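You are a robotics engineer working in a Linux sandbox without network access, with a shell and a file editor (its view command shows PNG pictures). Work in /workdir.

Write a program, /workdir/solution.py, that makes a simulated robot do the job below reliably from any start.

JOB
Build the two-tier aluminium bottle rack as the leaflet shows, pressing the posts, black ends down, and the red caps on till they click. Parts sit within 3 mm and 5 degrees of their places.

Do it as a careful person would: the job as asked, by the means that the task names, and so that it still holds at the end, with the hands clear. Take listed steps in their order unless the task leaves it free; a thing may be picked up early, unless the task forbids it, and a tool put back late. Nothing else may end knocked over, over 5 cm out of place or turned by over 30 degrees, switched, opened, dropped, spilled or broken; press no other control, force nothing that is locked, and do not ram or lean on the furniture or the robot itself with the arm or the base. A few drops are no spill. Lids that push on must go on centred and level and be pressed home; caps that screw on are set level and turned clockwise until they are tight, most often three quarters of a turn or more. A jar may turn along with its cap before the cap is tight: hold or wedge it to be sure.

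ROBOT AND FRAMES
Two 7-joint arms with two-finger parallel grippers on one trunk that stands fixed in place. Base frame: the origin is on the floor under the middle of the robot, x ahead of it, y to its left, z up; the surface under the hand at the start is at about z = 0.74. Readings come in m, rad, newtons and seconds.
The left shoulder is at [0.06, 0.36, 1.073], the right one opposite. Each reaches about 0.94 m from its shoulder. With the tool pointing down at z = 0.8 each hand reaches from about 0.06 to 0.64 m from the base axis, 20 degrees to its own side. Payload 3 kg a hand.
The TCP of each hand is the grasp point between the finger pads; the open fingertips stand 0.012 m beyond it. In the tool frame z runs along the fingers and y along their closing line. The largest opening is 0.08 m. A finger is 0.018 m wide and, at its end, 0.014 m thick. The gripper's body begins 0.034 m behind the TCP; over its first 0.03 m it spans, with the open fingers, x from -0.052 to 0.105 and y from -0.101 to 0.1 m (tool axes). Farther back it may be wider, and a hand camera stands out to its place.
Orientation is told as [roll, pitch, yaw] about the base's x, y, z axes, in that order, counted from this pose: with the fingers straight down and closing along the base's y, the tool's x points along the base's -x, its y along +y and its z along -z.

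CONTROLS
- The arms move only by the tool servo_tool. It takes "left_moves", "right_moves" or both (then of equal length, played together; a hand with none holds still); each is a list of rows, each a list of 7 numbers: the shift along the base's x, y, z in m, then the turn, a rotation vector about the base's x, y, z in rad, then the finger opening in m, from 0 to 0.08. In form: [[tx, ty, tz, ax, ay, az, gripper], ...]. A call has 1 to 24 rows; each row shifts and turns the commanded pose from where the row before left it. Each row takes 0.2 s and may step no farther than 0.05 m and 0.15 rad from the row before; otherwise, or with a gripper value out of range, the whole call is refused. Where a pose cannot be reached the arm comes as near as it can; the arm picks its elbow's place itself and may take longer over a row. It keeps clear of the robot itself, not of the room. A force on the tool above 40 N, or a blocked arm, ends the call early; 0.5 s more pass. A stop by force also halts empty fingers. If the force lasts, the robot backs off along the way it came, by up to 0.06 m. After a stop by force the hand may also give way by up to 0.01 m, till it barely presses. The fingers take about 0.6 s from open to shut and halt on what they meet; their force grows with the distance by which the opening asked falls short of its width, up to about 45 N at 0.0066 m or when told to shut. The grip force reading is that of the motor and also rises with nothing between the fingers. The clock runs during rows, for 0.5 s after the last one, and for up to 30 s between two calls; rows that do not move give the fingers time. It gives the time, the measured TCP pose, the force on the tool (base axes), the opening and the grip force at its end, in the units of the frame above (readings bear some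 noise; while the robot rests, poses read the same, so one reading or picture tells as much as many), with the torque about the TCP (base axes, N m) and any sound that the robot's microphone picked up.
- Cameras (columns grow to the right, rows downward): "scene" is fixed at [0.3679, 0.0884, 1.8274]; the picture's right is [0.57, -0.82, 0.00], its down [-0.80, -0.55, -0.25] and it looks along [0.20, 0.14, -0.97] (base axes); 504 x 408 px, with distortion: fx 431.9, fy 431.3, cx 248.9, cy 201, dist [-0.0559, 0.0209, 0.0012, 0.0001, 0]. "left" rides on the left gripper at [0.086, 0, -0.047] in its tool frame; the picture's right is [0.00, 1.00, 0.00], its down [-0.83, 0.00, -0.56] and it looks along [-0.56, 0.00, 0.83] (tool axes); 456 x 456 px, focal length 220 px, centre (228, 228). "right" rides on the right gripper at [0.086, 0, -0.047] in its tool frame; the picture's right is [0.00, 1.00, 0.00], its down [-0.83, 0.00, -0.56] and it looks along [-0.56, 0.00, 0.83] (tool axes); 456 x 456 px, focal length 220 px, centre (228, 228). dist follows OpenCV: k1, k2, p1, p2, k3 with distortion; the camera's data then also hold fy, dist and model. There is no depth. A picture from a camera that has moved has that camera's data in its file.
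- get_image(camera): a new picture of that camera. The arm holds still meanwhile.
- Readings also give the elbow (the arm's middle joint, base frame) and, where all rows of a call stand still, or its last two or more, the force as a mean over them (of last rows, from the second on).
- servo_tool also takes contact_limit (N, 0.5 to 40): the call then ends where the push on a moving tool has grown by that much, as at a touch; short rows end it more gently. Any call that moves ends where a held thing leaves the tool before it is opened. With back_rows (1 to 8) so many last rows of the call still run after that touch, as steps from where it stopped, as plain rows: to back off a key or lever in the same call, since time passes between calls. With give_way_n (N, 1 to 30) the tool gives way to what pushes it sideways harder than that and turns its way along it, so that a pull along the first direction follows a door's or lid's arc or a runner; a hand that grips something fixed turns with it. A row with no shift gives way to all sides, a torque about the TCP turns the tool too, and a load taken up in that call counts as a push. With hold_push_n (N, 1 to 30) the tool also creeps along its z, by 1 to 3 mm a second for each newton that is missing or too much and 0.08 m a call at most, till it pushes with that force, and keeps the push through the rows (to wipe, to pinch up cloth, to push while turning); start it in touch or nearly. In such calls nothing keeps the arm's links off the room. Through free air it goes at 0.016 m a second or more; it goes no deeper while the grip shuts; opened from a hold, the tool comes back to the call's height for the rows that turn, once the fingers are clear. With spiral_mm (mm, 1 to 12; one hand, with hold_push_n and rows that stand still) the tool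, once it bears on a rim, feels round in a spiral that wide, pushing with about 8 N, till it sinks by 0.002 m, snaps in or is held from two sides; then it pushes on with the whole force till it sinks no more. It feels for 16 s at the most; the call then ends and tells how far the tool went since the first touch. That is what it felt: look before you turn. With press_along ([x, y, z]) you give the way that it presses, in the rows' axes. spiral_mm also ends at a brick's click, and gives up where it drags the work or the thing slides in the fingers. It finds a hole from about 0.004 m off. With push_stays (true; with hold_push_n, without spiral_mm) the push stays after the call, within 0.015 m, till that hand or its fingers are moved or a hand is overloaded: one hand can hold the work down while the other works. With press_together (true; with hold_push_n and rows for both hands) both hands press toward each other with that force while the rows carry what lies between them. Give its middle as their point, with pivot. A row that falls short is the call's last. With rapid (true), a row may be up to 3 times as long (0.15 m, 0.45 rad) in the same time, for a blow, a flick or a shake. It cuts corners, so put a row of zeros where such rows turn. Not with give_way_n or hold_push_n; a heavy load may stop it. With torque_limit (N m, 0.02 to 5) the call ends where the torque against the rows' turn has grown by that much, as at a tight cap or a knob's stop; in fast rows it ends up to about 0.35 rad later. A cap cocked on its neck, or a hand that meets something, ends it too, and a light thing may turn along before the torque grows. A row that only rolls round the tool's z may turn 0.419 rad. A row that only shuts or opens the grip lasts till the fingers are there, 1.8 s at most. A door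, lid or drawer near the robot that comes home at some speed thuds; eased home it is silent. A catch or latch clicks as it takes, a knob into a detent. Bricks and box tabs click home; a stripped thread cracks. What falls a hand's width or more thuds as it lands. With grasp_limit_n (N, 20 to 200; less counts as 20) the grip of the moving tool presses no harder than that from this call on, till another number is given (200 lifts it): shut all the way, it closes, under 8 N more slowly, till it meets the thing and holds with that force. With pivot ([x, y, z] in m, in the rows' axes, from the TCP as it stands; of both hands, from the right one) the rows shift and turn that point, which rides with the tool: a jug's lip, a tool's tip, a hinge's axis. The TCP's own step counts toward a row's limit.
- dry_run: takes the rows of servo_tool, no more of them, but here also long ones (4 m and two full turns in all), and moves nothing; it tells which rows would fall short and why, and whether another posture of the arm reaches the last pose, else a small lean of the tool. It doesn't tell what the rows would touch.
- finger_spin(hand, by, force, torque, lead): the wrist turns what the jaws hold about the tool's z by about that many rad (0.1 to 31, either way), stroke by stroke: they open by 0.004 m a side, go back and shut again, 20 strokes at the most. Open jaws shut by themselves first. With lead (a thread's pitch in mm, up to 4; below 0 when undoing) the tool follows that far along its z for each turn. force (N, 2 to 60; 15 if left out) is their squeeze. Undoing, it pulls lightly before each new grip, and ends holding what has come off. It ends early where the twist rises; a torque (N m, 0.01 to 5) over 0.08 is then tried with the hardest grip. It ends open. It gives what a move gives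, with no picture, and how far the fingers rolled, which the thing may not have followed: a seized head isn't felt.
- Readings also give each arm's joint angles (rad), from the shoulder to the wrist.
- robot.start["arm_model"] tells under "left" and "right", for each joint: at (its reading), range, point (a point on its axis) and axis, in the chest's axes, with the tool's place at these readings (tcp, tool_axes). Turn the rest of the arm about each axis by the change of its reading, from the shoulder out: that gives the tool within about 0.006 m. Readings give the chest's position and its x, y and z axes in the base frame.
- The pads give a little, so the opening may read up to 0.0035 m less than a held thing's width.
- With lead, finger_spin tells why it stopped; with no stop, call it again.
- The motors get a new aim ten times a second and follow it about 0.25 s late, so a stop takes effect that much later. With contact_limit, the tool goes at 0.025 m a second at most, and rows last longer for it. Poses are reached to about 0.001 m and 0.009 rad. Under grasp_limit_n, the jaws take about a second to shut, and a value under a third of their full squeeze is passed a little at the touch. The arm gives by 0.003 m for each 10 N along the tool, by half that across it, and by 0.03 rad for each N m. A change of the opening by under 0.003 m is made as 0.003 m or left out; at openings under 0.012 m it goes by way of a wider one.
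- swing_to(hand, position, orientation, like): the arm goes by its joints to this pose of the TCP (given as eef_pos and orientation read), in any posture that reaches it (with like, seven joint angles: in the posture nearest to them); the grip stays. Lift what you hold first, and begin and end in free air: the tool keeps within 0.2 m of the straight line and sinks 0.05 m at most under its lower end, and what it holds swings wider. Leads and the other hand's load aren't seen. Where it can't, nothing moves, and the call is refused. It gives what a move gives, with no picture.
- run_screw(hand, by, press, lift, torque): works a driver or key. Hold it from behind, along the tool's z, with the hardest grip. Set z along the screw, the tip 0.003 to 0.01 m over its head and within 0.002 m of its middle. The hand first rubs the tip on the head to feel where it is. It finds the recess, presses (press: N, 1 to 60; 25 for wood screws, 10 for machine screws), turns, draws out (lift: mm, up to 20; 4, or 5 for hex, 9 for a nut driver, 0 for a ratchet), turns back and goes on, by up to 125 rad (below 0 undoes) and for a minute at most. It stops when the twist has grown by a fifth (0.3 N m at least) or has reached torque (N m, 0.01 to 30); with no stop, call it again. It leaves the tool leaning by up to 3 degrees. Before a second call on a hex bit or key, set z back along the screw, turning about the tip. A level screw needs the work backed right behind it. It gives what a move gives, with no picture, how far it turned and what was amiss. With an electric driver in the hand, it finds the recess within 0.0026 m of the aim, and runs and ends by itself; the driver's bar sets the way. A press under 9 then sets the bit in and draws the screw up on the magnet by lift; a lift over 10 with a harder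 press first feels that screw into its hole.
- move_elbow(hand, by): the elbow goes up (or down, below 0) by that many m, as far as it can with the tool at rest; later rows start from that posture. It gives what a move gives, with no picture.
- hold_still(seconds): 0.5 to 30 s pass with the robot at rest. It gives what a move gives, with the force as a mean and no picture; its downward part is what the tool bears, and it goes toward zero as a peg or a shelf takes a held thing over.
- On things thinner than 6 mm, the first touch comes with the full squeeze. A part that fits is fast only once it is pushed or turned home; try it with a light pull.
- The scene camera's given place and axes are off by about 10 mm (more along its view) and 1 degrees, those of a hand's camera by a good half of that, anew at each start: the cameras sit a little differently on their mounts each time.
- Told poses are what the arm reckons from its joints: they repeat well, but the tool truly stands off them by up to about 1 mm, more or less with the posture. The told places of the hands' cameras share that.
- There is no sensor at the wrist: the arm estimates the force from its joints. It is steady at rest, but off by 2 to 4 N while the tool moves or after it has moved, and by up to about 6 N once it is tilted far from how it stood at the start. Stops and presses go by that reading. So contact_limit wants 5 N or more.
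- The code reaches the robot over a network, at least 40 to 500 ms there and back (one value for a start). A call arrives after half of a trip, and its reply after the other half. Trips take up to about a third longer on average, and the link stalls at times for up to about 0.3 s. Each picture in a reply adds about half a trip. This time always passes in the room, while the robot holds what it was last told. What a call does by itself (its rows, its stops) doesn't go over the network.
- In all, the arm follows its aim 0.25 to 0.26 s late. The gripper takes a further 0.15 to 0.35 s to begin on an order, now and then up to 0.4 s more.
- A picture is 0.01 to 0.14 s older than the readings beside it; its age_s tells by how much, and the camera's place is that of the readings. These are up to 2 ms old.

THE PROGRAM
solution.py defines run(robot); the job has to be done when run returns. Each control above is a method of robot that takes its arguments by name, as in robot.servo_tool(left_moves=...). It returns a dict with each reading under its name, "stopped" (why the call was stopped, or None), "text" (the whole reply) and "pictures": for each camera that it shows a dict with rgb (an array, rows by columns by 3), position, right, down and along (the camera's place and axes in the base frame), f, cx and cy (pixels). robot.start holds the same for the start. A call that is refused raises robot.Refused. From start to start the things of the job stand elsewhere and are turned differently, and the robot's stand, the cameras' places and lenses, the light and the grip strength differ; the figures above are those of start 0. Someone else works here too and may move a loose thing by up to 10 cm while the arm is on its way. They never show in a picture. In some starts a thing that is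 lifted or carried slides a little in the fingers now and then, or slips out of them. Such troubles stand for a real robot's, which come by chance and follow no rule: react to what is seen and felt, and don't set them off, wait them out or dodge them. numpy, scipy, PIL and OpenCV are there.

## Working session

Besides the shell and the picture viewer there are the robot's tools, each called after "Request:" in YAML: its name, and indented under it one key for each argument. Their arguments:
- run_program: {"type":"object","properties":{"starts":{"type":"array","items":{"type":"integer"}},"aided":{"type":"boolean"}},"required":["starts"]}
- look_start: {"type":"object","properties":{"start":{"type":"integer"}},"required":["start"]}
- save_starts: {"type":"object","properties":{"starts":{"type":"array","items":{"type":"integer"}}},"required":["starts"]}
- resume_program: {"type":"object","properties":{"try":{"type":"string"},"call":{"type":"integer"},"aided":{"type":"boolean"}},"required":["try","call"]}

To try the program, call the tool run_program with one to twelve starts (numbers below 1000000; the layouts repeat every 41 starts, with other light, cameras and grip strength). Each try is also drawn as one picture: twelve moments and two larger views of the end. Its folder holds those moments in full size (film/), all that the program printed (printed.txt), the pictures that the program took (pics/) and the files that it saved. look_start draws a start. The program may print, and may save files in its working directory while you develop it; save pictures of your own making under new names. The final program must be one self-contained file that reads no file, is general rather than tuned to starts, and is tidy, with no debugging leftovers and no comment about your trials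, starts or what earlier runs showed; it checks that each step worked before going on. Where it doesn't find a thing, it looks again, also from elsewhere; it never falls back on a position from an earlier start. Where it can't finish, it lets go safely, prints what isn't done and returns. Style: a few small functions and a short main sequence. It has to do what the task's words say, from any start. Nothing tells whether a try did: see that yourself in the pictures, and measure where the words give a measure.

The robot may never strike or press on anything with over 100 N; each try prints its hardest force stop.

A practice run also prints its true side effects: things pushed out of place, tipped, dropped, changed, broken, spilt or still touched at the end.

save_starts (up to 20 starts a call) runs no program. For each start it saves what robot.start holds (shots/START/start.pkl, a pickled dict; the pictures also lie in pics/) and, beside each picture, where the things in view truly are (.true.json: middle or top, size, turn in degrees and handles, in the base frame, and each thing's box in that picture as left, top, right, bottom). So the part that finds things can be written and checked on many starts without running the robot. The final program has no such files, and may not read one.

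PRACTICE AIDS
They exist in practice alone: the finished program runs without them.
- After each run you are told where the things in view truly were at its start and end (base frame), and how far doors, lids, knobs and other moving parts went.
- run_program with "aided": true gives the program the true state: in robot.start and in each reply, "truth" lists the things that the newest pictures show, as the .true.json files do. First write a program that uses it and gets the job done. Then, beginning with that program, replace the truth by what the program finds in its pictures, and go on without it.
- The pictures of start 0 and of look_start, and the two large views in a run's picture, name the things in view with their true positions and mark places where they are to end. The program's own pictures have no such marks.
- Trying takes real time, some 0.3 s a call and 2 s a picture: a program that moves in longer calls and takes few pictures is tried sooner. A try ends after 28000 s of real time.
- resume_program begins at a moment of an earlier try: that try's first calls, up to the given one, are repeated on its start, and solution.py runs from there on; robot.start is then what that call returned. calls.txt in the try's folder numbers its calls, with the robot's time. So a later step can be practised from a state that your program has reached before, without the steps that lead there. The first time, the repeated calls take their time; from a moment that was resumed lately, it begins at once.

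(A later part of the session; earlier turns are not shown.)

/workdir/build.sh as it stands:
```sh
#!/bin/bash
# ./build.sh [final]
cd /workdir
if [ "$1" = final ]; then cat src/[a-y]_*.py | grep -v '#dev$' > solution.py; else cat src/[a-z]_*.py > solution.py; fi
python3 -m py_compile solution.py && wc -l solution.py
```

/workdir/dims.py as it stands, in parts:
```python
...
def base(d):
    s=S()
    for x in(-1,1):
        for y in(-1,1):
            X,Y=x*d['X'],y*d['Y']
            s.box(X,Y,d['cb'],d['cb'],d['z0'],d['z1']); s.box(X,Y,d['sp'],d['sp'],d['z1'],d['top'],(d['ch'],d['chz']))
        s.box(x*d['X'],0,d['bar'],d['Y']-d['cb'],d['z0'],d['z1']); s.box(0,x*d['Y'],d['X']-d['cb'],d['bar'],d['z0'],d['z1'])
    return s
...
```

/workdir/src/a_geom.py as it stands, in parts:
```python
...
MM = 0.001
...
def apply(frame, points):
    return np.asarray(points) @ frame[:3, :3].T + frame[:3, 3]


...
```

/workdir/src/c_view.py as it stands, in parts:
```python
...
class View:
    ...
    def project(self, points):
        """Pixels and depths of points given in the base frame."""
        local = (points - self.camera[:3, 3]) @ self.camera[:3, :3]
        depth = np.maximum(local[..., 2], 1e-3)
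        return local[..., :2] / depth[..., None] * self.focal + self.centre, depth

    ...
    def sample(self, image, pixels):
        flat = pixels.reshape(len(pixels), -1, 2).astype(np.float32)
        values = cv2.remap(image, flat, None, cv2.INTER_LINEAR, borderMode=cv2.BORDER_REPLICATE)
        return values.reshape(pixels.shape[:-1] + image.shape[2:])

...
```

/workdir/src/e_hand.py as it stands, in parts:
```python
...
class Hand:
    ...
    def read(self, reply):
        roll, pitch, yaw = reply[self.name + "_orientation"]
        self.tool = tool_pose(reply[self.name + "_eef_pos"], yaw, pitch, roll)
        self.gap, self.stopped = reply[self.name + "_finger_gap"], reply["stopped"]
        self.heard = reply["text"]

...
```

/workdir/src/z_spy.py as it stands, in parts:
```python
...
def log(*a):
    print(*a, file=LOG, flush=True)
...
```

```bash
cd /workdir && cat src/a_geom.py src/b_shapes.py src/c_view.py
```

```text
import itertools
from collections import namedtuple

import cv2
import numpy as np
from scipy.optimize import least_squares
from scipy.spatial.transform import Rotation

MM = 0.001
UP = np.array([0.0, 0.0, 1.0])
FINGERS_DOWN = np.diag([-1.0, 1.0, -1.0])


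# ---------------------------------------------------------------- poses (4 x 4 matrices)

def pose(at=(0, 0, 0), yaw=0.0, axes=None):
    result = np.eye(4)
    result[:3, :3] = Rotation.from_rotvec(UP * yaw).as_matrix() if axes is None else axes
    result[:3, 3] = at
    return result


def tool_pose(at, yaw=0.0, pitch=0.0, roll=0.0):
    return pose(at, axes=Rotation.from_euler("xyz", [roll, pitch, yaw]).as_matrix() @ FINGERS_DOWN)


def inverse(frame):
    return np.linalg.inv(frame)


def apply(frame, points):
    return np.asarray(points) @ frame[:3, :3].T + frame[:3, 3]


def raised(frame, height):
    return pose(UP * height) @ frame


def nudged(frame, step):
    """The frame shifted by step[:3] and turned about its own origin by step[3:] (base axes)."""
    return pose(frame[:3, 3] + step[:3], axes=Rotation.from_rotvec(step[3:]).as_matrix() @ frame[:3, :3])


def difference(to, start):
    """The step for which nudged(start, step) is to."""
    turn = Rotation.from_matrix(to[:3, :3] @ start[:3, :3].T).as_rotvec()
    return np.concatenate([to[:3, 3] - start[:3, 3], turn])


def gaps(one, other):
    """Distance and angle between two poses."""
    step = difference(one, other)
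    return np.linalg.norm(step[:3]), np.linalg.norm(step[3:])


def yaw_of(frame):
    return np.arctan2(-frame[0, 1], frame[1, 1])


def wrapped(angle, period=2 * np.pi):
    return (angle + period / 2) % period - period / 2


# ---------------------------------------------------------------- the kit (sizes in mm, origins at the foot)

class Shape:
    """A part as boxes that hide things, points along its edges, and points on its plain faces."""

    def __init__(self, pieces):
        self.boxes, self.points, self.directions, self.plain = (np.concatenate(p) for p in zip(*pieces))

    def placed(self, frame):
        """This shape as a piece of a larger one; the frame turns by quarter turns only."""
        return (np.sort(apply(frame, self.boxes), axis=1), apply(frame, self.points),
                self.directions @ frame[:3, :3].T, apply(frame, self.plain))


def piece(lines=(), boxes=(), plain=()):
    points, directions = [np.zeros((0, 3))], [np.zeros((0, 3))]
    for start, end in np.array(lines, float) * MM:
        length = np.linalg.norm(end - start)
        count = max(2, int(length / (3.5 * MM if length > 0.05 else 2 * MM)))
        points.append(np.linspace(start, end, count + 2)[1:-1])
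        directions.append(np.tile((end - start) / length, (count, 1)))
    boxes = (np.reshape(boxes, (-1, 2, 3)) + [[0.15], [-0.15]]) * MM
    return boxes, np.concatenate(points), np.concatenate(directions), np.reshape(plain, (-1, 3)) * MM


def square(x, y, z, half_x, half_y):
    return [(x + i * half_x, y + j * half_y, z) for i, j in ((-1, -1), (1, -1), (1, 1), (-1, 1))]


def outline(corners):
    return list(zip(corners, corners[1:] + corners[:1]))


def block(x, y, half_x, half_y, foot, head, taper=(0, 0)):
    """An upright box from foot to head, whose head end may be chamfered by taper in x and y."""
    shoulder = head - np.sign(head - foot) * 2.8 if any(taper) else head
    levels = [square(x, y, foot, half_x, half_y), square(x, y, shoulder, half_x, half_y)]
    if any(taper):
        levels.append(square(x, y, head, half_x - taper[0], half_y - taper[1]))
    lines = [line for level in levels for line in outline(level)]
    lines += [line for lower, upper in zip(levels, levels[1:]) for line in zip(lower, upper)]
    boxes = [np.sort([(*level[0][:2], foot), level[2]], axis=0) for level in levels[1:]]
    return piece(lines, boxes)


def spigot(x, y, foot, head):
    return block(x, y, 7.5, 7.5, foot, head, (2.2, 2.2))


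def post(length):
    return Shape([block(0, 0, 9.9, 9.9, 0, length),
                  piece(outline(square(0, 0, length, 7.6, 7.6)) + outline(square(0, 0, 7.5, 9.9, 9.9)))])


def rail(length):
    half = length / 2
    top, bottom = square(0, 0, 19.7, half, 10), square(0, 0, 0, half, 10)
    return Shape([piece(outline(top) + outline(bottom)[::2] + list(zip(top, bottom)), [(bottom[0], top[2])])])


CORNERS = [(-110, -50), (110, -50), (110, 50), (-110, 50)]
BASE = Shape([block(x, y, 10, 10, 4, 24) for x, y in CORNERS] + [spigot(x, y, 24, 50) for x, y in CORNERS]
             + [block(0, y, 100, 9.8, 4, 23.8) for y in (-50, 50)] + [block(x, 0, 9.8, 40, 4, 23.8) for x in (-110, 110)]
             + [piece(plain=[(x, 0, 10) for x in range(-70, 71, 20)])])
SHELF = Shape([piece(outline(square(0, 0, 3, 122, 62)), [((-122, -62, 0), (122, 62, 3))],
                     [(side * x, y, 3) for side in (-1, 1) for x in (45, 65, 85) for y in range(-45, 46, 15)]),
               block(0, 0, 2.9, 39.8, 3, 29.8)] + [piece(outline(square(x, y, 3, 8.3, 8.3))) for x, y in CORNERS])
JOINT = Shape([spigot(0, 0, 20, 0), block(0, 0, 9.8, 9.8, 20, 40), spigot(0, 0, 40, 62),
               block(17, 0, 7, 7.6, 22, 38, (0, 2.2)), block(0, 17, 7.6, 7, 22, 38, (2.2, 0))])
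GUARD = Shape([block(0, 0, 100, 9.9, 18, 37.8)] + [block(x, 0, 9.9, 9.9, 18, 38) for x in (-110, 110)]
              + [spigot(x, 0, 18, 0) for x in (-110, 110)])
CAP = Shape([block(0, 0, 9.7, 9.7, 0, 21.7)])
LONG_POST, SHORT_POST, LONG_RAIL, SHORT_RAIL = post(100), post(45), rail(199), rail(79)

TRAY_PLACES = ([(LONG_POST, -112.5 + 45 * i, 52) for i in range(4)] + [(SHORT_POST, x, 52) for x in (67.5, 112.5)]
               + [(JOINT, -99 + 62 * i, -54) for i in range(4)] + [(CAP, 109, y) for y in (-117, -177)]
               + [(SHORT_RAIL, x, -100) for x in (-82, 38)] + [(LONG_RAIL, -22, y) for y in (-147, -194)]
               + [(GUARD, 0, 0)])
TRAY = Shape([shape.placed(pose((x * MM, y * MM, 0))) for shape, x, y in TRAY_PLACES])


# ---------------------------------------------------------------- pictures

TONES = np.array([[1 / 3, 0.25, 0.2], [1 / 3, 0.0, -0.4], [1 / 3, -0.25, 0.2]], np.float32)
ANGLES = 12


def finger_boxes(gap):
    """What the fingers and the gripper's body fill, in the tool frame."""
    spans = [(10, 0.0, 15, -10, 11), (11, 2, 22, -22, -10), (12, 6, 28, -45, -22)]
    boxes = [np.array([[-34, -102, -100], [34, 102, -33]]) * MM]
    for side, (width, inner, outer, back, front) in itertools.product((-1, 1), spans):
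        near, far = sorted(side * (gap / 2 + reach * MM) for reach in (inner, outer))
        boxes.append([[-width * MM, near, back * MM], [width * MM, far, front * MM]])
    return np.array(boxes)


def blocked(points, eye, boxes):
    """Which points lie behind one of the boxes as seen from the eye (all in the boxes' frame)."""
    rays = eye - points
    rays[np.abs(rays) < 1e-9] = 1e-9
    hidden = np.zeros(len(points), bool)
    for low, high in boxes:
        first, second = (low - points) / rays, (high - points) / rays
        enter, leave = np.minimum(first, second).max(1), np.maximum(first, second).min(1)
        hidden |= (enter < leave) & (leave > 0) & (enter < 1)
    return hidden


class View:
    """A picture of a hand camera, with the pose and opening of that hand."""

    def __init__(self, picture, tool, gap, mount):
        axes = np.array([picture["right"], picture["down"], picture["along"]], float).T
        self.told = pose(picture["position"], axes=Rotation.from_matrix(axes).as_matrix())
        self.camera = self.told @ mount
        self.focal = picture["f"]
        self.centre = np.array([picture["cx"], picture["cy"]]) - 0.5
        self.rgb = np.asarray(picture["rgb"], np.float32)
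        self.tones = self.rgb @ TONES
        self.smooth = cv2.GaussianBlur(self.tones, (0, 0), 0.6)
        self.size = np.array(self.rgb.shape[1::-1])
        self.tool, self.gap = tool, gap
        grey = self.smooth[..., 0]
        self.grain = max(0.35, 1.5 * float(np.median(np.abs(grey[:, 2:] - grey[:, :-2]))) / 2)
        self.maps = {}

    def project(self, points):
        """Pixels and depths of points given in the base frame."""
        local = (points - self.camera[:3, 3]) @ self.camera[:3, :3]
        depth = np.maximum(local[..., 2], 1e-3)
        return local[..., :2] / depth[..., None] * self.focal + self.centre, depth

    def inside(self, pixels):
        return ((pixels > 4) & (pixels < self.size - 5)).all(-1)

    def shows(self, points, others):
        """Which points are in the picture and hidden neither by the fingers nor by the (shape, pose) pairs."""
        pixels, depth = self.project(points)
        seen = self.inside(pixels) & (depth > 0.02)
        for boxes, frame in [(finger_boxes(self.gap), self.tool)] + [(s.boxes, f) for s, f in others]:
            back = inverse(frame)
            seen[seen] = ~blocked(apply(back, points[seen]), apply(back, self.camera[:3, 3]), boxes)
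        return seen

    def sample(self, image, pixels):
        flat = pixels.reshape(len(pixels), -1, 2).astype(np.float32)
        values = cv2.remap(image, flat, None, cv2.INTER_LINEAR, borderMode=cv2.BORDER_REPLICATE)
        return values.reshape(pixels.shape[:-1] + image.shape[2:])

    def normals(self, points, directions):
        """Pixels of edge points, and the edges' unit normals in the picture."""
        pixels, _ = self.project(points)
        along = self.project(points + directions * 1e-4)[0] - pixels
        along /= np.linalg.norm(along, axis=-1, keepdims=True) + 1e-12
        return pixels, np.stack([-along[..., 1], along[..., 0]], -1)

    def nearest_edges(self, pixels, normals, spread):
        """For each pixel, the offset along its normal to the likeliest edge, and that edge's clearness."""
        steps = np.arange(-np.ceil(2.5 * spread) - 1.5, np.ceil(2.5 * spread) + 1.6, 0.5)
        line = pixels[:, None] + steps[:, None] * normals[:, None]
        along = normals[:, None, ::-1] * (1, -1)
        profile = sum(self.sample(self.smooth, line + shift * along) for shift in (-2, -1, 0, 1, 2)) / 5
        slope = np.linalg.norm(profile[:, 2:] - profile[:, :-2], axis=2)
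        before, here, after = slope[:, :-2], slope[:, 1:-1], slope[:, 2:]
        clear = here ** 2 / (here ** 2 + (4 * self.grain) ** 2) * ((here >= before) & (here > after))
        merit = clear * here ** 0.25 * np.exp(-0.5 * (steps[2:-2] / spread) ** 2)
        best = np.arange(len(pixels)), merit.argmax(1)
        bend = np.minimum(before[best] - 2 * here[best] + after[best], -1e-6)
        return steps[2:-2][best[1]] + 0.25 * np.clip((before[best] - after[best]) / bend, -1, 1), clear[best]

    def edge_maps(self, blur):
        """For each direction, how near each pixel lies to a clear edge across it (0 to 1)."""
        if 0 not in self.maps:
            u, v = np.meshgrid(np.arange(-6, 7), np.arange(-6, 7))
            slopes, crests = [], []
            for angle in np.arange(ANGLES) * np.pi / ANGLES:
                across, along = u * np.cos(angle) + v * np.sin(angle), v * np.cos(angle) - u * np.sin(angle)
                kernel = across * np.exp(-0.5 * (across / 0.9) ** 2 - 0.5 * (along / 2.6) ** 2)
                slope = np.linalg.norm(cv2.filter2D(self.tones, -1, kernel / (kernel * across).sum()), axis=2)
                beside = [cv2.warpAffine(slope, np.float32([[1, 0, s * np.cos(angle)], [0, 1, s * np.sin(angle)]]),
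                                         tuple(self.size)) for s in (-1, 1)]
                slopes.append(slope)
                crests.append(slope >= np.maximum(*beside))
            slopes = np.array(slopes)
            floor = max(4 * np.median(slopes), 0.8)
            clear = slopes ** 4 / (slopes ** 4 + floor ** 4) * (slopes > 0.7 * slopes.max(0))
            self.maps[0] = (clear * np.array(crests)).astype(np.float32)
        if blur not in self.maps:
            maps = np.array([np.minimum(cv2.GaussianBlur(m, (0, 0), blur) * blur * 2.5, 1) for m in self.maps[0]])
            maps = np.concatenate([maps, maps.max(0, keepdims=True)])
            maps[:, [0, -1], :] = maps[:, :, [0, -1]] = 0.25
            self.maps[blur] = maps
        return self.maps[blur]

    def match(self, shape, chosen, poses, blur):
        """For many poses at once, how well the chosen edge points lie on edges and the plain faces on none."""
        maps = self.edge_maps(blur)
        local = (inverse(self.camera) @ poses)[:, :3].astype(np.float32)
        points = np.concatenate([shape.points[chosen], shape.plain]).astype(np.float32)
        x, y, z = (local[:, :, :3] @ points.T + local[:, :, 3:]).transpose(1, 0, 2)
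        dx, dy, dz = (local[:, :, :3] @ shape.directions[chosen].T.astype(np.float32)).transpose(1, 0, 2)
        x, y = x / np.maximum(z, 1e-3), y / np.maximum(z, 1e-3)
        column = np.clip(x * self.focal + self.centre[0] + 0.5, 0, self.size[0] - 1).astype(int)
        row = np.clip(y * self.focal + self.centre[1] + 0.5, 0, self.size[1] - 1).astype(int)
        n = len(chosen)
        angle = np.rint(np.arctan2(x[:, :n] * dz - dx, dy - y[:, :n] * dz) * (ANGLES / np.pi)).astype(int) % ANGLES
        score = maps[angle, row[:, :n], column[:, :n]].mean(1)
        return score - 0.4 * maps[-1, row[:, n:], column[:, n:]].mean(1) if len(shape.plain) else score
```

```bash
cd /workdir && cat src/d_fit.py src/e_hand.py src/f_bench.py
```

```text
# ---------------------------------------------------------------- finding a shape in pictures

def leeway(across, height, tilt, turn):
    """How unsure a pose is, as six standard deviations."""
    return np.array([across, across, height, tilt, tilt, turn])


def visible(shape, frame, view, others, most=None):
    """Numbers of the shape's edge points that the view should show."""
    chosen = np.flatnonzero(view.shows(apply(frame, shape.points), [(shape, frame), *others]))
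    if most and len(chosen) > most:
        chosen = chosen[np.linspace(0, len(chosen) - 1, most).astype(int)]
    return chosen


def sweep(shape, view, middle, reach, period, count, step=0.007):
    """The best few poses on a grid of shifts (up to reach in x and y) and turns about the upright."""
    shifts = np.array(list(itertools.product(*(np.arange(-r, r + step / 2, step) for r in reach))))
    radius = np.linalg.norm(shape.points - shape.points.mean(0), axis=1).max()
    depth = np.linalg.norm(middle[:3, 3] - view.camera[:3, 3])
    blur = float(np.clip(np.round(0.7 * step / depth * view.focal), 2, 8))
    found = []
    for yaw in np.linspace(0, period, int(np.ceil(period / min(1.6 * step / radius, 0.26))), endpoint=False):
        frame = nudged(middle, np.array([0, 0, 0, 0, 0, yaw]))
        eye = apply(inverse(frame), view.camera[:3, 3])
        chosen = np.flatnonzero(~blocked(shape.points, eye, shape.boxes))
        chosen = chosen[np.linspace(0, len(chosen) - 1, 90).astype(int)]
        poses = np.tile(frame, (len(shifts), 1, 1))
        poses[:, :2, 3] += shifts
        scores = view.match(shape, chosen, poses, blur)
        found += [(scores[i], poses[i]) for i in np.argsort(-scores)[:count]]
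    best = []
    for _, frame in sorted(found, key=lambda item: -item[0]):
        if len(best) < count and all(np.abs(frame - other)[:3].dot([0.7 * radius] * 3 + [1]).max() > 2.2 * step
                                     for other in best):
            best.append(frame)
    return best


def settle(shape, frame, views, spread, others=(), blurs=(5, 3, 3, 2, 1.5), axes=np.eye(3), tries=500):
    """Improves a rough pose by shrinking random steps (spread, in the given axes); gives its score too."""
    random, score = np.random.default_rng(0), 0.0
    mean, cover, start = np.zeros(6), np.diag(spread ** 2), frame
    turn_to_base = np.kron(np.eye(2), axes)
    for blur in blurs:
        steps = np.vstack([mean, random.multivariate_normal(mean, cover, tries, check_valid="ignore")])
        moves = steps @ turn_to_base.T
        poses = np.tile(start, (len(steps), 1, 1))
        poses[:, :3, :3] = Rotation.from_rotvec(moves[:, 3:]).as_matrix() @ start[:3, :3]
        poses[:, :3, 3] += moves[:, :3]
        seen = [(view, visible(shape, frame, view, others, 160)) for view in views]
        seen = [(view, chosen) for view, chosen in seen if len(chosen) > 20]
        if not seen:
            return 0.0, start
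        scores = np.average([view.match(shape, chosen, poses, blur) for view, chosen in seen], axis=0,
                            weights=[len(chosen) for _, chosen in seen])
        scores -= 0.002 * ((steps / spread) ** 2).sum(1)
        elite = np.argsort(-scores)[:16]
        mean, cover = steps[elite[:4]].mean(0), 1.3 * np.cov(steps[elite].T) + np.diag((0.04 * spread) ** 2)
        score, frame = scores[elite[0]], poses[elite[0]]
    return score, frame


def refine(shape, frame, views, spread, others=(), expected=None, axes=np.eye(3), windows=(2.5, 2, 1.5, 1.2, 1, 1)):
    """Fits the pose to the nearest edges, to a fraction of a pixel; also gives the share of edges that agree."""
    expected = frame if expected is None else expected
    turn_to_base = np.kron(np.eye(2), axes)
    prior = turn_to_base @ np.diag(spread ** -2.0) @ turn_to_base.T
    support = 0.0
    for window in windows:
        normal_matrix, right_side, agree = prior.copy(), prior @ difference(expected, frame), []
        for view in views:
            chosen = visible(shape, frame, view, others)
            if len(chosen) < 10:
                continue
            points = apply(frame, shape.points[chosen])
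            pixels, normals = view.normals(points, shape.directions[chosen] @ frame[:3, :3].T)
            offsets, clear = view.nearest_edges(pixels, normals, window)
            by_shift = np.stack([((view.project(points + 1e-5 * e)[0] - pixels) * normals).sum(1) / 1e-5
                                 for e in np.eye(3)], 1)
            slopes = np.hstack([by_shift, np.cross(points - frame[:3, 3], by_shift)])
            weights = clear / (1 + (offsets / (0.6 * window)) ** 2) ** 2
            normal_matrix += slopes.T @ (slopes * weights[:, None])
            right_side += slopes.T @ (weights * offsets)
            agree.append(clear * np.exp(-0.5 * (offsets / 0.9) ** 2))
        if not agree:
            return 0.0, frame
        support = float(np.concatenate(agree).mean())
        frame = nudged(frame, np.linalg.solve(normal_matrix, right_side))
    return support, frame


def best_fits(shape, seeds, views, spread, others=(), keep=4):
    """Follows up rough poses; gives the best few as (support, pose), the best first."""
    rough = sorted((settle(shape, seed, views, spread, others) for seed in seeds), key=lambda item: -item[0])
    fits = []
    for _, frame in rough[:keep]:
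        _, frame = settle(shape, frame, views, spread / 2, others, (2, 2, 1.5, 1.5))
        fits.append(refine(shape, frame, views, spread, others))
    return sorted(fits, key=lambda item: -item[0])


# ---------------------------------------------------------------- a hand

class Hand:
    """One arm: its moves, its fingers and its camera."""

    def __init__(self, robot, name):
        self.robot, self.name = robot, name
        self.side = 1 if name == "left" else -1
        self.shoulder = np.array(robot.start["chest position"]) + robot.start["arm_model"][name]["point"][0]
        self.mount = np.eye(4)
        self.part = self.in_hand = None
        self.read(robot.start)
        self.aim, self.opening = self.tool, min(self.gap, 0.08)

    def read(self, reply):
        roll, pitch, yaw = reply[self.name + "_orientation"]
        self.tool = tool_pose(reply[self.name + "_eef_pos"], yaw, pitch, roll)
        self.gap, self.stopped = reply[self.name + "_finger_gap"], reply["stopped"]
        self.heard = reply["text"]

    def wrist_turn(self, tool):
        """How far the wrist is turned from the middle of its range, and the yaw of that middle."""
        out = tool[:3, 3] - self.shoulder
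        middle = np.arctan2(out[1], out[0]) - self.side * np.pi / 4
        return wrapped(yaw_of(tool) - middle), middle

    def reaches(self, tool):
        out = tool[:3, 3] - 0.207 * tool[:3, 2] - self.shoulder
        along = out @ tool[:3, 2]
        stretch = np.hypot(np.sqrt(out @ out - along ** 2) - 0.088, along)
        return 0.25 < stretch < 0.706 and abs(self.wrist_turn(tool)[0]) < 2.55

    def between(self, start, goal, step):
        """Poses along a straight line; the wrist turns the way that its range allows."""
        yaws = [sum(self.wrist_turn(frame)) for frame in (start, goal)]
        leans = [pose(yaw=-yaw) @ pose(axes=frame[:3, :3]) for yaw, frame in zip(yaws, (start, goal))]
        lean, shift = difference(leans[1], leans[0]), goal[:3, 3] - start[:3, 3]
        turn = np.hypot(yaws[1] - yaws[0], np.linalg.norm(lean))
        count = int(max(1, np.ceil(np.linalg.norm(shift) / step), np.ceil(turn / 0.125)))
        return [pose(start[:3, 3] + t * shift, (1 - t) * yaws[0] + t * yaws[1]) @ nudged(leans[0], t * lean)
                for t in np.arange(1, count + 1) / count]

    def move(self, *goals, step=0.04, rest=0, **options):
        """Goes through the goals; tells whether it got to the last without a stop."""
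        track = [self.aim]
        for goal in goals:
            track += self.between(track[-1], goal, step)
        track += [track[-1]] * rest
        rows = [[*map(float, difference(b, a)), float(self.opening)] for a, b in zip(track, track[1:])]
        for first in range(0, len(rows), 24):
            self.read(self.robot.servo_tool(**{self.name + "_moves": rows[first:first + 24]}, **options))
            self.aim = track[min(first + 24, len(rows))]
            distance, angle = gaps(self.tool, self.aim)
            log(f"  move {self.name} {fmt(self.tool)} err {np.round(difference(self.tool, self.aim) * 1000, 1)} gap {self.gap}", options or "", self.stopped or "", self.robot.extra(self.name))  #dev
            if self.stopped or distance > 0.004 or angle > 0.04:
                self.aim = self.tool
                return False
        self.aim = nudged(self.aim, 0.25 * difference(self.tool, self.aim))
        return True

    def grip(self, opening):
        self.opening = float(np.clip(opening, 0, 0.08))
        self.move(self.aim, rest=1)

    def look(self):
        picture = self.robot.get_image(camera=self.name)["pictures"][self.name]
        self.robot.keep(picture, self)  #dev
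        return View(picture, self.tool, self.gap, self.mount)

    def looking_at(self, point, distance, yaw, pitch):
        """The tool pose from which the camera sees the point in the middle of its picture."""
        tool = tool_pose((0, 0, 0), yaw, pitch)
        tool[:3, 3] = point - apply(tool, CAMERA_PLACE + distance * CAMERA_AXIS)
        return tool


CAMERA_PLACE, CAMERA_AXIS = np.array([0.086, 0, -0.047]), np.array([-0.56, 0, 0.83])
HAND_BULK = np.array([[[-52, -101, -110], [35, 101, -34]], [[35, -30, -110], [105, 30, -34]]]) * MM


def hand_boxes(opening):
    return np.concatenate([finger_boxes(opening)[1:], HAND_BULK])


def box_corners(boxes):
    return np.array([corner for low, high in boxes for corner in itertools.product(*zip(low, high))])


# ---------------------------------------------------------------- what stands on the table

TABLE = 0.74
TRAY_FLOOR = 4 * MM
BUILD_PLACE = np.array([0.385, 0.0])


class Trouble(Exception):
    """A step that could not be done."""


class Part:
    def __init__(self, shape, frame):
        self.shape, self.frame = shape, frame


class Bench:
    """The hands, the loose parts, and the rack as far as it is built."""

    def __init__(self, robot):
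        self.robot = robot
        self.left, self.right = self.hands = Hand(robot, "left"), Hand(robot, "right")
        self.loose, self.built = [], []
        self.rack = None

    def add_to_rack(self, shape, place):
        self.built.append((shape, place))
        self.rack.shape = Shape([shape.placed(place) for shape, place in self.built])

    def things(self, without=None):
        """The (shape, pose) of everything known, held parts too."""
        for hand in self.hands:
            if hand.part:
                hand.part.frame = hand.tool @ hand.in_hand
        parts = self.loose + [part for part in (self.rack, self.left.part, self.right.part) if part]
        return [(part.shape, part.frame) for part in parts if part is not without]

    def obstacles(self, without=None):
        parts = [part for part in self.loose + [self.rack] if part and part is not without]
        return np.concatenate([np.zeros((0, 3))] + [apply(part.frame, part.shape.points) for part in parts])


def fits(tool, opening, obstacles, margin=2 * MM):
    """Whether the hand has room at this pose."""
    boxes = hand_boxes(opening)
    local = apply(inverse(tool), obstacles)[:, None]
    touches = ((local > boxes[:, 0] - margin) & (local < boxes[:, 1] + margin)).all(2).any()
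    return not touches and apply(tool, box_corners(boxes))[:, 2].min() > TABLE + margin


def travel(bench, hand, goal):
    """Up, across above everything near the way, and down to the goal."""
    start = hand.aim
    bulk = box_corners(hand_boxes(hand.opening))
    if hand.part:
        bulk = np.vstack([bulk, apply(hand.in_hand, box_corners(hand.part.shape.boxes))])
    hang = max(-(bulk @ frame[2, :3]).min() for frame in (start, goal))
    ends = [frame.copy() for frame in (start, goal, start, goal)]
    if gaps(start, goal)[0] > 0.2:
        for frame in ends[2:]:
            frame[0, 3] = min(frame[0, 3], 0.7)
    route = [ends[0], ends[2], ends[3], ends[1]]
    way = np.concatenate([np.linspace(a[:2, 3], b[:2, 3], 12) for a, b in zip(route, route[1:])])
    obstacles = bench.obstacles()
    near = np.linalg.norm(obstacles[:, None, :2] - way, axis=2).min(1) < 0.15
    height = max(obstacles[near, 2].max(initial=0), TABLE + 0.04) + hang + 0.02
    for frame in route:
        frame[2, 3] = max(frame[2, 3], height)
    for leg in ([route[0]], route[1:], [goal]):
        leg = [frame for frame, before in zip(leg, [hand.aim] + leg) if max(gaps(frame, before)) > 2e-3]
        if leg and not hand.move(*leg):
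            return False
    return True


def park(bench, hand):
    goal = tool_pose((0.36, hand.side * 0.43, TABLE + 0.27))
    if gaps(goal, hand.tool)[0] > 0.02:
        travel(bench, hand, goal)


def take_turn(bench, hand):
    park(bench, bench.right if hand is bench.left else bench.left)
```

```bash
cd /workdir && cat src/g_survey.py src/h_work.py src/z_spy.py; cat dev.py show.py
```

```text
# ---------------------------------------------------------------- looking round

def overview(bench, hand, x, y):
    """A picture from high above the point."""
    poses = [hand.looking_at(np.array([x, y, TABLE]), 0.39, 0.0, pitch) for pitch in (0.25, 0.1, -0.05, -0.2)]
    travel(bench, hand, next((tool for tool in poses if hand.reaches(tool)), poses[-1]))
    return hand.look()


def scan(bench, hand, shape, height, spots, period, spread, enough, known=()):
    """Looks from above at one spot after another, till it sees the shape somewhere new."""
    for x, y in spots:
        view = overview(bench, hand, x, y)
        seeds = sweep(shape, view, pose((x, y, height)), (0.19, 0.25), period, 24 if shape is SHELF else 10)
        for support, frame in best_fits(shape, seeds, [view], spread, keep=8):
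            whole = view.inside(view.project(apply(frame, shape.points))[0]).mean() > 0.85
            log("scan", round(support, 2), fmt(frame), whole)  #dev
            if support > enough and whole and all(gaps(frame, other)[0] > 0.06 for other in known):
                return frame
    raise Trouble("a part could not be found")


def calibrate(bench, hand, part, middle):
    """Looks at the part from several sides and works out how the camera truly sits on the hand."""
    sightings = []
    for yaw, pitch in ((0, 0.5), (0.9, 0.15), (0, -0.15), (-1.3, 0.1), (-2.3, 0.35), (-1.2, 0.55)):
        tool = hand.looking_at(apply(part.frame, middle), 0.26, hand.side * yaw, pitch)
        if hand.reaches(tool) and travel(bench, hand, tool):
            view = hand.look()
            spread = leeway(0.009, 0.007, 0.015, 0.015)
            support, frame = best_fits(part.shape, [part.frame] * 1, [view], spread)[0]
            log("calib", round(support, 2), fmt(frame))  #dev
            if support > 0.45:
                sightings.append((view.told, inverse(view.camera) @ frame))
    if len(sightings) < 3:
        raise Trouble("the hand camera could not be calibrated")
    level = pose(part.frame[:3, 3], yaw_of(part.frame))

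    def misfit(values):
        mount, frame = nudged(np.eye(4), values[:6]), nudged(level, values[6:])
        errors = [difference(told @ mount @ seen, frame) / leeway(4e-4, 4e-4, 0.002, 0.002) for told, seen in sightings]
        return np.concatenate(errors + [values[:6] / leeway(0.008, 0.008, 0.015, 0.015), values[9:11] / 0.002])

    values = least_squares(misfit, np.zeros(12), x_scale=1e-3, loss="soft_l1").x
    hand.mount, part.frame = nudged(np.eye(4), values[:6]), nudged(level, values[6:])
    log("mount", np.round(values[:6] * 1000, 1), fmt(part.frame), "\n", np.round(misfit(values)[:-8].reshape(-1, 6), 1))  #dev


def survey(bench):
    """Finds the tray's parts, the base frame and the shelves."""
    steady = leeway(0.006, 0.006, 0.01, 0.05)
    take_turn(bench, bench.right)
    spots = [(0.7, -0.1), (0.6, -0.25), (0.62, 0.05), (0.45, -0.1)]
    tray = Part(TRAY, scan(bench, bench.right, TRAY, TABLE + TRAY_FLOOR, spots, 2 * np.pi, steady, 0.42))
    bench.loose = [tray]
    calibrate(bench, bench.right, tray, np.array([0, -0.07, 0.02]))
    bench.loose = [Part(shape, tray.frame @ pose((x * MM, y * MM, 0))) for shape, x, y in TRAY_PLACES]
    take_turn(bench, bench.left)
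    spots = [(0.65, 0.22), (0.5, 0.25), (0.72, 0.35), (0.45, 0.05)]
    base = Part(BASE, scan(bench, bench.left, BASE, TABLE, spots, np.pi, steady, 0.5))
    bench.loose.append(base)
    calibrate(bench, bench.left, base, 0.02 * UP)
    spots = [(0.55, 0.52), (0.76, 0.55), (0.65, 0.65), (0.75, 0.42), (0.45, 0.4)]
    for first in range(2):
        known = [part.frame for part in bench.loose if part.shape is SHELF]
        frame = scan(bench, bench.left, SHELF, TABLE + 0.012, spots[first:] + spots[:first], np.pi,
                     leeway(0.007, 0.007, 0.08, 0.05), 0.55, known)
        bench.loose.append(Part(SHELF, frame))


# ---------------------------------------------------------------- taking and fitting a part

QUARTERS, HALVES = np.arange(4) * np.pi / 2, np.arange(2) * np.pi

Kind = namedtuple("Kind", "name width grips turns entry clicks")
KINDS = {  # grips: TCP place (mm) and hand yaws; turns: that leave the part the same; entry: its way in (mm)
    BASE: Kind("base frame", 20, [((x, y, 17), HALVES) for x in (0, -30, 30) for y in (-50, 50)], HALVES, 0, False),
    SHELF: Kind("shelf", 6, [((0, y, 20), HALVES + np.pi / 2) for y in (0, -20, 20)], HALVES, 26, False),
    LONG_POST: Kind("long post", 20, [((0, 0, 86), QUARTERS)], QUARTERS, 23, True),
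    SHORT_POST: Kind("short post", 20, [((0, 0, 35), QUARTERS)], QUARTERS, 19, True),
    CAP: Kind("red cap", 20, [((0, 0, 16), QUARTERS)], QUARTERS, 19, True),
    JOINT: Kind("corner joint", 15, [((0, 0, 54), QUARTERS)], [0.0], 20, False),
    SHORT_RAIL: Kind("short rail", 20, [((0, 0, 15.5), HALVES)], HALVES, 20, False),
    LONG_RAIL: Kind("long rail", 20, [((-25, 0, 15.5), [0.0]), ((25, 0, 15.5), [np.pi])], HALVES, 20, False),
    GUARD: Kind("guard rail", 20, [((-30, 0, 30), [0.0]), ((30, 0, 30), [np.pi])], HALVES, 18, False),
}

Plan = namedtuple("Plan", "cost hand grasp turn opening")


def plan_grasp(bench, part, goal, hands):
    """The plainest grasp (tool pose in the part's frame) that has reach and room at the part and at its goal."""
    kind, plans = KINDS[part.shape], []
    obstacles = bench.obstacles(without=part)
    grips = [(rank, np.array(at) * MM, yaw) for rank, (at, yaws) in enumerate(kind.grips) for yaw in yaws]
    for hand, (rank, at, yaw), pitch, turn in itertools.product(hands, grips, (0, -0.1, -0.2, -0.3, -0.4, 0.1, 0.2, 0.3),
                                                                kind.turns):
        grasp = tool_pose(at, yaw, pitch)
        start, end = part.frame @ grasp, goal @ pose(yaw=turn) @ grasp
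        if all(hand.reaches(raised(tool, lift)) for tool in (start, end) for lift in (0, 0.06)):
            cost = (10 * abs(pitch) + 0.2 * rank + 0.3 * abs(wrapped(yaw_of(start))) + 0.3 * abs(wrapped(yaw_of(end)))
                    + 0.2 * abs(hand.wrist_turn(start)[0]) + 0.2 * abs(hand.wrist_turn(end)[0]) + 0.3 * (hand.side > 0))
            plans.append(Plan(cost, hand, grasp, turn, 0))
    for plan, play in itertools.product(sorted(plans, key=lambda plan: plan.cost), (14, 9)):
        opening = (kind.width + play) * MM
        if all(fits(frame @ plan.grasp, opening, obstacles) for frame in (part.frame, goal @ pose(yaw=plan.turn))):
            return plan._replace(opening=opening)
    raise Trouble(f"no way to take the {kind.name}")


def relocate(bench, part, view, spread):
    """Updates the part's pose from the view; tells whether it was seen about where it was."""
    others = bench.things(without=part)
    rough = settle(part.shape, part.frame, [view], spread * (2, 2, 1, 1, 1, 2), others, (3, 2, 2, 1.5))[1]
    support, frame = max((refine(part.shape, start, [view], spread * (4, 4, 1, 1, 1, 4), others, part.frame)
                          for start in (part.frame, rough)), key=lambda fit: fit[0])
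    log("relocate", KINDS[part.shape].name if part.shape in KINDS else "rack", round(support, 2), fmt(frame), np.round(difference(frame, part.frame) * 1000, 1))  #dev
    bench.robot.overlay(view, [(part.shape, frame)], others)  #dev
    if support > 0.35:
        part.frame = frame
    return support > 0.35


def check_hold(bench, hand, view):
    """Updates how the part sits in the fingers."""
    part, axes = hand.part, hand.tool[:3, :3]
    others = bench.things(without=part)
    pivot = pose(hand.in_hand[:3, :3].T @ hand.in_hand[:3, 3])
    shape, frame = Shape([part.shape.placed(pivot)]), part.frame @ inverse(pivot)
    spread = np.array([0.002, 0.001, 0.0007, 0.005, 0.02, 0.005])
    support, found = refine(shape, frame, [view], spread, others, axes=axes)
    log("hold", round(support, 2), np.round(np.kron(np.eye(2), axes.T) @ difference(found, frame) * 1000, 1))  #dev
    bench.robot.overlay(view, [(shape, found)], others)  #dev
    hand.in_hand = inverse(hand.tool) @ found @ pivot
    return support


def pick(bench, part, goal):
    """Takes the part up; gives the hand and the turn in which the part is to go to its goal."""
    kind = KINDS[part.shape]
    plan = plan_grasp(bench, part, goal, bench.hands)
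    hand = plan.hand
    log("PICK", kind.name, hand.name, fmt(plan.grasp), plan.turn, plan.opening)  #dev
    take_turn(bench, hand)
    hand.opening = plan.opening
    travel(bench, hand, raised(part.frame @ plan.grasp, 0.045))
    spread = leeway(0.002, 0.003, 0.03, 0.02) if part.shape is SHELF else leeway(0.0015, 0.0006, 0.003, 0.015)
    relocate(bench, part, hand.look(), spread)
    hand.move(raised(part.frame @ plan.grasp, 0.03))
    hand.move(part.frame @ plan.grasp, step=0.005, contact_limit=12)
    hand.grip(0)
    bench.loose.remove(part)
    hand.part, hand.in_hand = part, inverse(hand.tool) @ part.frame
    hand.move(raised(hand.aim, 0.025), step=0.008)
    return hand, plan.turn


def release(bench, hand):
    part, hand.part = hand.part, None
    part.frame = hand.tool @ hand.in_hand
    hand.grip((KINDS[part.shape].width + 12) * MM)
    hand.move(raised(hand.aim, 0.05), step=0.015)


def fit(bench, part, place):
    """Puts the part in its place, given in the rack's frame."""
    kind = KINDS[part.shape]
    hand, turn = pick(bench, part, bench.rack.frame @ place)
    place = place @ pose(yaw=turn)

    def tool_for(height):
        return raised(bench.rack.frame @ place, height) @ inverse(hand.in_hand)

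    spread = leeway(0.0015, 0.001, 0.004, 0.01)
    if part.shape is SHELF:
        travel(bench, hand, tool_for(0.14) @ pose((-0.07, 0, 0)))
        view = hand.look()
        check_hold(bench, hand, view)
        relocate(bench, bench.rack, view, spread)
    travel(bench, hand, tool_for((kind.entry + 10) * MM))
    view = hand.look()
    check_hold(bench, hand, view)
    if part.shape is not SHELF:
        relocate(bench, bench.rack, view, spread)
    hand.move(tool_for((kind.entry + 3) * MM), rest=1)
    hand.move(tool_for(-2 * MM), step=0.002, contact_limit=8)
    log("LEFT TO GO", np.round(difference(hand.tool, tool_for(0)) * 1000, 1))  #dev
    if kind.clicks:
        hand.move(raised(hand.aim, -0.012), step=0.001, contact_limit=28)
        log("LEFT TO GO", np.round(difference(hand.tool, tool_for(0)) * 1000, 1))  #dev
        hand.move(tool_for(0), step=0.003)
    release(bench, hand)
    part.frame = bench.rack.frame @ place
    view = hand.look()
    bench.loose.append(part)
    relocate(bench, bench.rack, view, spread)
    relocate(bench, part, view, leeway(0.001, 0.001, 0.02, 0.02))
    bench.loose.remove(part)
    log("PLACED", kind.name, np.round(difference(part.frame, bench.rack.frame @ place) * 1000, 1))  #dev
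    bench.add_to_rack(part.shape, place)


def bring_base(bench):
    """Sets the base frame down where both hands reach it, and finds its front."""
    base = next(part for part in bench.loose if part.shape is BASE)
    goal = pose((*BUILD_PLACE, TABLE), -np.pi / 2)
    hand, turn = pick(bench, base, goal)
    goal = goal @ pose(yaw=turn)
    travel(bench, hand, raised(goal, 0.01) @ inverse(hand.in_hand))
    hand.move(raised(goal, -0.003) @ inverse(hand.in_hand), step=0.002, contact_limit=8)
    release(bench, hand)
    bench.rack = base
    bench.add_to_rack(BASE, np.eye(4))
    for _ in range(2):
        label = apply(base.frame, np.array([(x, -60, z) for x in range(-20, 21, 2) for z in (11, 14, 17)]) * MM)
        travel(bench, hand, hand.looking_at(apply(base.frame, [0, -0.04, 0.02]), 0.2, yaw_of(base.frame) + np.pi / 2, 0))
        view = hand.look()
        relocate(bench, base, view, leeway(0.003, 0.001, 0.004, 0.02))
        colours = view.sample(view.rgb, view.project(label)[0][None])[0]
        red = np.median(colours[:, 0] / (colours[:, 1] + 5))
        log("red", red)  #dev
        if red > 1.4:
            return
        base.frame = base.frame @ pose(yaw=np.pi)
    raise Trouble("the base frame's FRONT label was not found")


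def leaflet():
    """The steps after the first: each a list of (shape, place in the base frame's axes)."""
    def at(shape, x, y, z, quarters=0):
        return shape, pose(np.array([x, y, z]) * MM, quarters * np.pi / 2)

    return [[at(SHELF, 0, 0, 24)],
            [at(LONG_POST, x, y, 27) for x, y in CORNERS],
            [at(JOINT, x, y, 107, quarters) for quarters, (x, y) in enumerate(CORNERS)],
            [at(SHORT_RAIL, x, 0, 127, 1) for x in (-110, 110)] + [at(LONG_RAIL, 0, y, 127) for y in (-50, 50)],
            [at(SHELF, 0, 0, 147)],
            [at(CAP, x, -50, 150) for x in (-110, 110)] + [at(SHORT_POST, x, 50, 150) for x in (-110, 110)],
            [at(GUARD, 0, 50, 177)]]


def run(robot):
    robot = Spy(robot)  #dev
    bench = Bench(robot)
    survey(bench)
    bring_base(bench)
    for step in leaflet():
        for shape, place in sorted(step, key=lambda item: (KINDS[item[0]].name, -(bench.rack.frame @ item[1])[0, 3])):
            part = min((part for part in bench.loose if part.shape is shape), key=lambda part: part.frame[0, 3])
            fit(bench, part, place)
    for hand in bench.hands:
        park(bench, hand)


import pickle, time, os
LOG = open("log.txt", "w")
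def log(*a):
    print(*a, file=LOG, flush=True)
def fmt(T): return f"{np.round(T[:3,3]*1000,1)} yaw {np.degrees(yaw_of(T)):.1f} tilt {np.degrees(np.arccos(min(1,abs(T[2,2])))):.1f}"
np.set_printoptions(linewidth=200, suppress=True)
class Spy:
    def __init__(s, robot):
        s.r = robot; s.start = robot.start; s.Refused = robot.Refused; s.n = 0; s.last = robot.start; s.k = 0; s.im = None
        s.tape = open("tape.pkl", "wb"); pickle.dump(("start", {}, robot.start), s.tape)
    def __getattr__(s, name):
        def call(**kw):
            r = getattr(s.r, name)(**kw); s.n += 1; s.last = r
            pickle.dump((name, kw, r), s.tape); s.tape.flush()
            return r
        return call
    def extra(s, h):
        t = [l for l in s.last["text"].split("\n") if not l.startswith(("left", "right", "chest", "clock", "stopped"))]
        return f"#{s.n} t={s.last['clock']} F={s.last[h + '_ft_force']} " + " | ".join(t)
    def keep(s, picture, hand):
        s.im = None; log(f"  look #{s.n} {hand.name}")
    def overlay(s, v, items, others):
        if s.im is None:
            s.im = cv2.resize(np.clip(255 * (v.rgb[:, :, ::-1] / 255) ** 0.7, 0, 255).astype(np.uint8), None, fx=2, fy=2, interpolation=cv2.INTER_CUBIC); s.k = 0
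        for sh, T in items:
            P = apply(T, sh.points); ok = v.shows(P, items + list(others))
            for u, w in (v.project(P[ok])[0] + 0.5) * 2 - 0.5:
                cv2.circle(s.im, (int(round(u)), int(round(w))), 0, [(0, 255, 0), (255, 0, 255), (0, 255, 255)][s.k % 3], -1)
        s.k += 1
        cv2.imwrite(f"o{s.n:03d}.jpg", s.im, [1, 93, cv2.IMWRITE_JPEG_SAMPLING_FACTOR, cv2.IMWRITE_JPEG_SAMPLING_FACTOR_444])
import glob,pickle,sys,time,json
for f in sorted(glob.glob('/workdir/src/[a-y]_*.py')): exec(compile(open(f).read(),f,'exec'))
from show import mont
np.set_printoptions(linewidth=200,suppress=True,precision=2)
def loadv(f,mount=np.eye(4)):
    p,t,P,R,g=pickle.load(open(f,'rb')); return View(p,pose(P,axes=R),g,mount)
def draw(v,items,sc=2,gamma=0.7):
    im=cv2.resize(np.clip(255*(v.rgb[:,:,::-1]/255)**gamma,0,255).astype(np.uint8),None,fx=sc,fy=sc,interpolation=cv2.INTER_CUBIC)
    for k,(s,T) in enumerate(items):
        P=apply(T,s.points); ok=v.shows(P,items); px=(v.project(P[ok])[0]+0.5)*sc-0.5
        for u,w in px: cv2.circle(im,(int(round(u)),int(round(w))),1 if sc>2.5 else 0,[(0,255,0),(0,255,255),(255,0,255)][k%3],-1)
    return im[::-1,::-1].copy()
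def truth(i):
    T={}
    for f in glob.glob(f'/workdir/shots/{i}/pics/*.true.json'):
        for t in json.load(open(f))['things']: T[(t['name'],tuple(t['centre']))]=t
    return lambda n:[t for k,t in sorted(T.items()) if k[0]==n]
def fmt(T): return f"{np.round(T[:3,3]*1000,1)} yaw {np.degrees(yaw_of(T)):.1f} tilt {np.degrees(np.arccos(min(1,abs(T[2,2])))):.1f}"
import sys,pickle,cv2,numpy as np
def load(f):
    return pickle.load(open(f,'rb'))
def mont(ims,cols,out):
    h=max(i.shape[0] for i in ims); w=max(i.shape[1] for i in ims)
    ims=[cv2.copyMakeBorder(i,0,h-i.shape[0],0,w-i.shape[1],0) for i in ims]
    while len(ims)%cols: ims.append(np.zeros_like(ims[0]))
    cv2.imwrite(out,np.vstack([np.hstack(ims[i:i+cols]) for i in range(0,len(ims),cols)]))
if __name__=='__main__':
    out,cols,sc=sys.argv[1],int(sys.argv[2]),float(sys.argv[3])
    ims=[]
    for f in sys.argv[4:]:
        im=load(f)[0]['rgb'][:,:,::-1] if f.endswith('pkl') else cv2.imread(f)
        if im.shape[0]==im.shape[1]: im=im[::-1,::-1]
        ims.append(cv2.resize(np.ascontiguousarray(im),None,fx=sc,fy=sc,interpolation=cv2.INTER_CUBIC))
    mont(ims,cols,out)
```

```bash
cd /workdir && tail -n 14 runs/008_start0/log.txt && python3 show.py v/m.png 2 0.7 runs/008_start0/o051.jpg runs/008_start0/o054.jpg
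```

```text
  move left [435.4  -0.7 767.8] yaw -89.9 tilt 0.3 err [ 0.6  0.2  0.6 -0.9  0.3 -3.4] gap 0.0199   #45 t=96.9 F=[0.6, 2.0, -3.3] 
  move left [435.3  -0.9 756.9] yaw -89.8 tilt 0.2 err [ 0.5  0.   2.7  0.1  2.3 -1.4] gap 0.0199 {'contact_limit': 8} stopped in row 7 (left hand): the force on the tool changed by as much as was asked; the commanded pose now lies on the row's line, as far along as the tool got #46 t=99.5 F=[0.1, 0.8, -2.7] 
  move left [435.3  -0.9 757.1] yaw -89.9 tilt 0.3 err [ 0.   0.   0.2 -1.  -0.  -2. ] gap 0.0319   #47 t=101.0 F=[-0.1, 0.4, -0.6] 
  move left [434.6  -0.4 806.9] yaw -89.8 tilt 0.3 err [-0.7  0.5 -0.1 -0.7 -0.   0.5] gap 0.0319   #48 t=102.6 F=[0.9, 1.2, 0.4] 
  move left [434.2  -0.6 821.2] yaw -89.9 tilt 0.3 err [-0.9  0.2  0.2 -0.6 -0.  -1.6] gap 0.0319   #49 t=103.7 F=[-0.5, 0.5, -0.9] 
  move left [451.9   0.2 878. ] yaw -179.8 tilt 0.3 err [ 0.4  0.2 -0.7  2.  -4.   5. ] gap 0.0319   #50 t=107.1 F=[-1.0, 0.0, 0.2] 
  look #51 left
relocate rack 0.76 [385.   -0.5 739.5] yaw 89.8 tilt 0.2 [-0.4 -0.6 -0.3 -2.3 -0.5 -1.2]
red 0.9724273
  move left [329.2   0.1 878.4] yaw -13.9 tilt 0.2 err [-0.   0.4 -0.2  1.2 -3.5  1.1] gap 0.0319   #52 t=114.0 F=[0.5, 1.1, -0.9] 
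  move left [319.6   0.2 878.3] yaw 0.1 tilt 0.3 err [ 0.6  0.5 -0.3  2.  -4.   4.6] gap 0.0319   #53 t=115.2 F=[0.7, -0.2, 1.4] 
  look #54 left
relocate rack 0.8 [385.9  -0.3 739.6] yaw -90.1 tilt 0.0 [ 0.9  0.2  0.1  2.7 -2.5  0.6]
red 1.2780457
```

View /workdir/v/m.png

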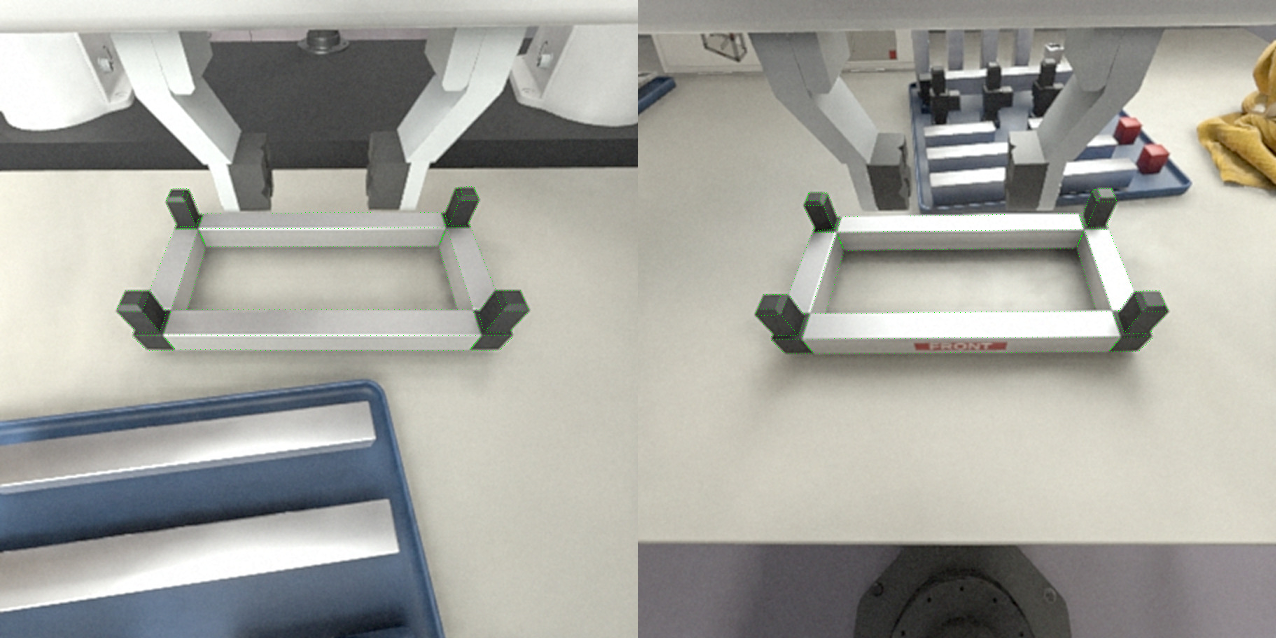

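```bash
cd /workdir && python3 - <<'E'
import re
s=open('src/h_work.py').read()
s=s.replace("""        label = apply(base.frame, np.array([(x, -60, z) for x in range(-20, 21, 2) for z in (11, 14, 17)]) * MM)
""","")
s=s.replace("""        colours = view.sample(view.rgb, view.project(label)[0][None])[0]
        red = np.median(colours[:, 0] / (colours[:, 1] + 5))
        log("red", red)  #dev
        if red > 1.4:
""","""        face = np.array([[(x, -60, z) for z in range(9, 20)] for x in range(-72, 72)]) * MM
        colours = view.sample(view.rgb, view.project(apply(base.frame, face))[0])
        red = np.percentile((colours[..., 0] / (colours[..., 1] + 5)).reshape(3, -1), 80, axis=1)
        log("red", red)  #dev
        if red[1] > 1.15 * max(red[0], red[2]):
""")
open('src/h_work.py','w').write(s)
E
./build.sh
```

```text
833 solution.py
```

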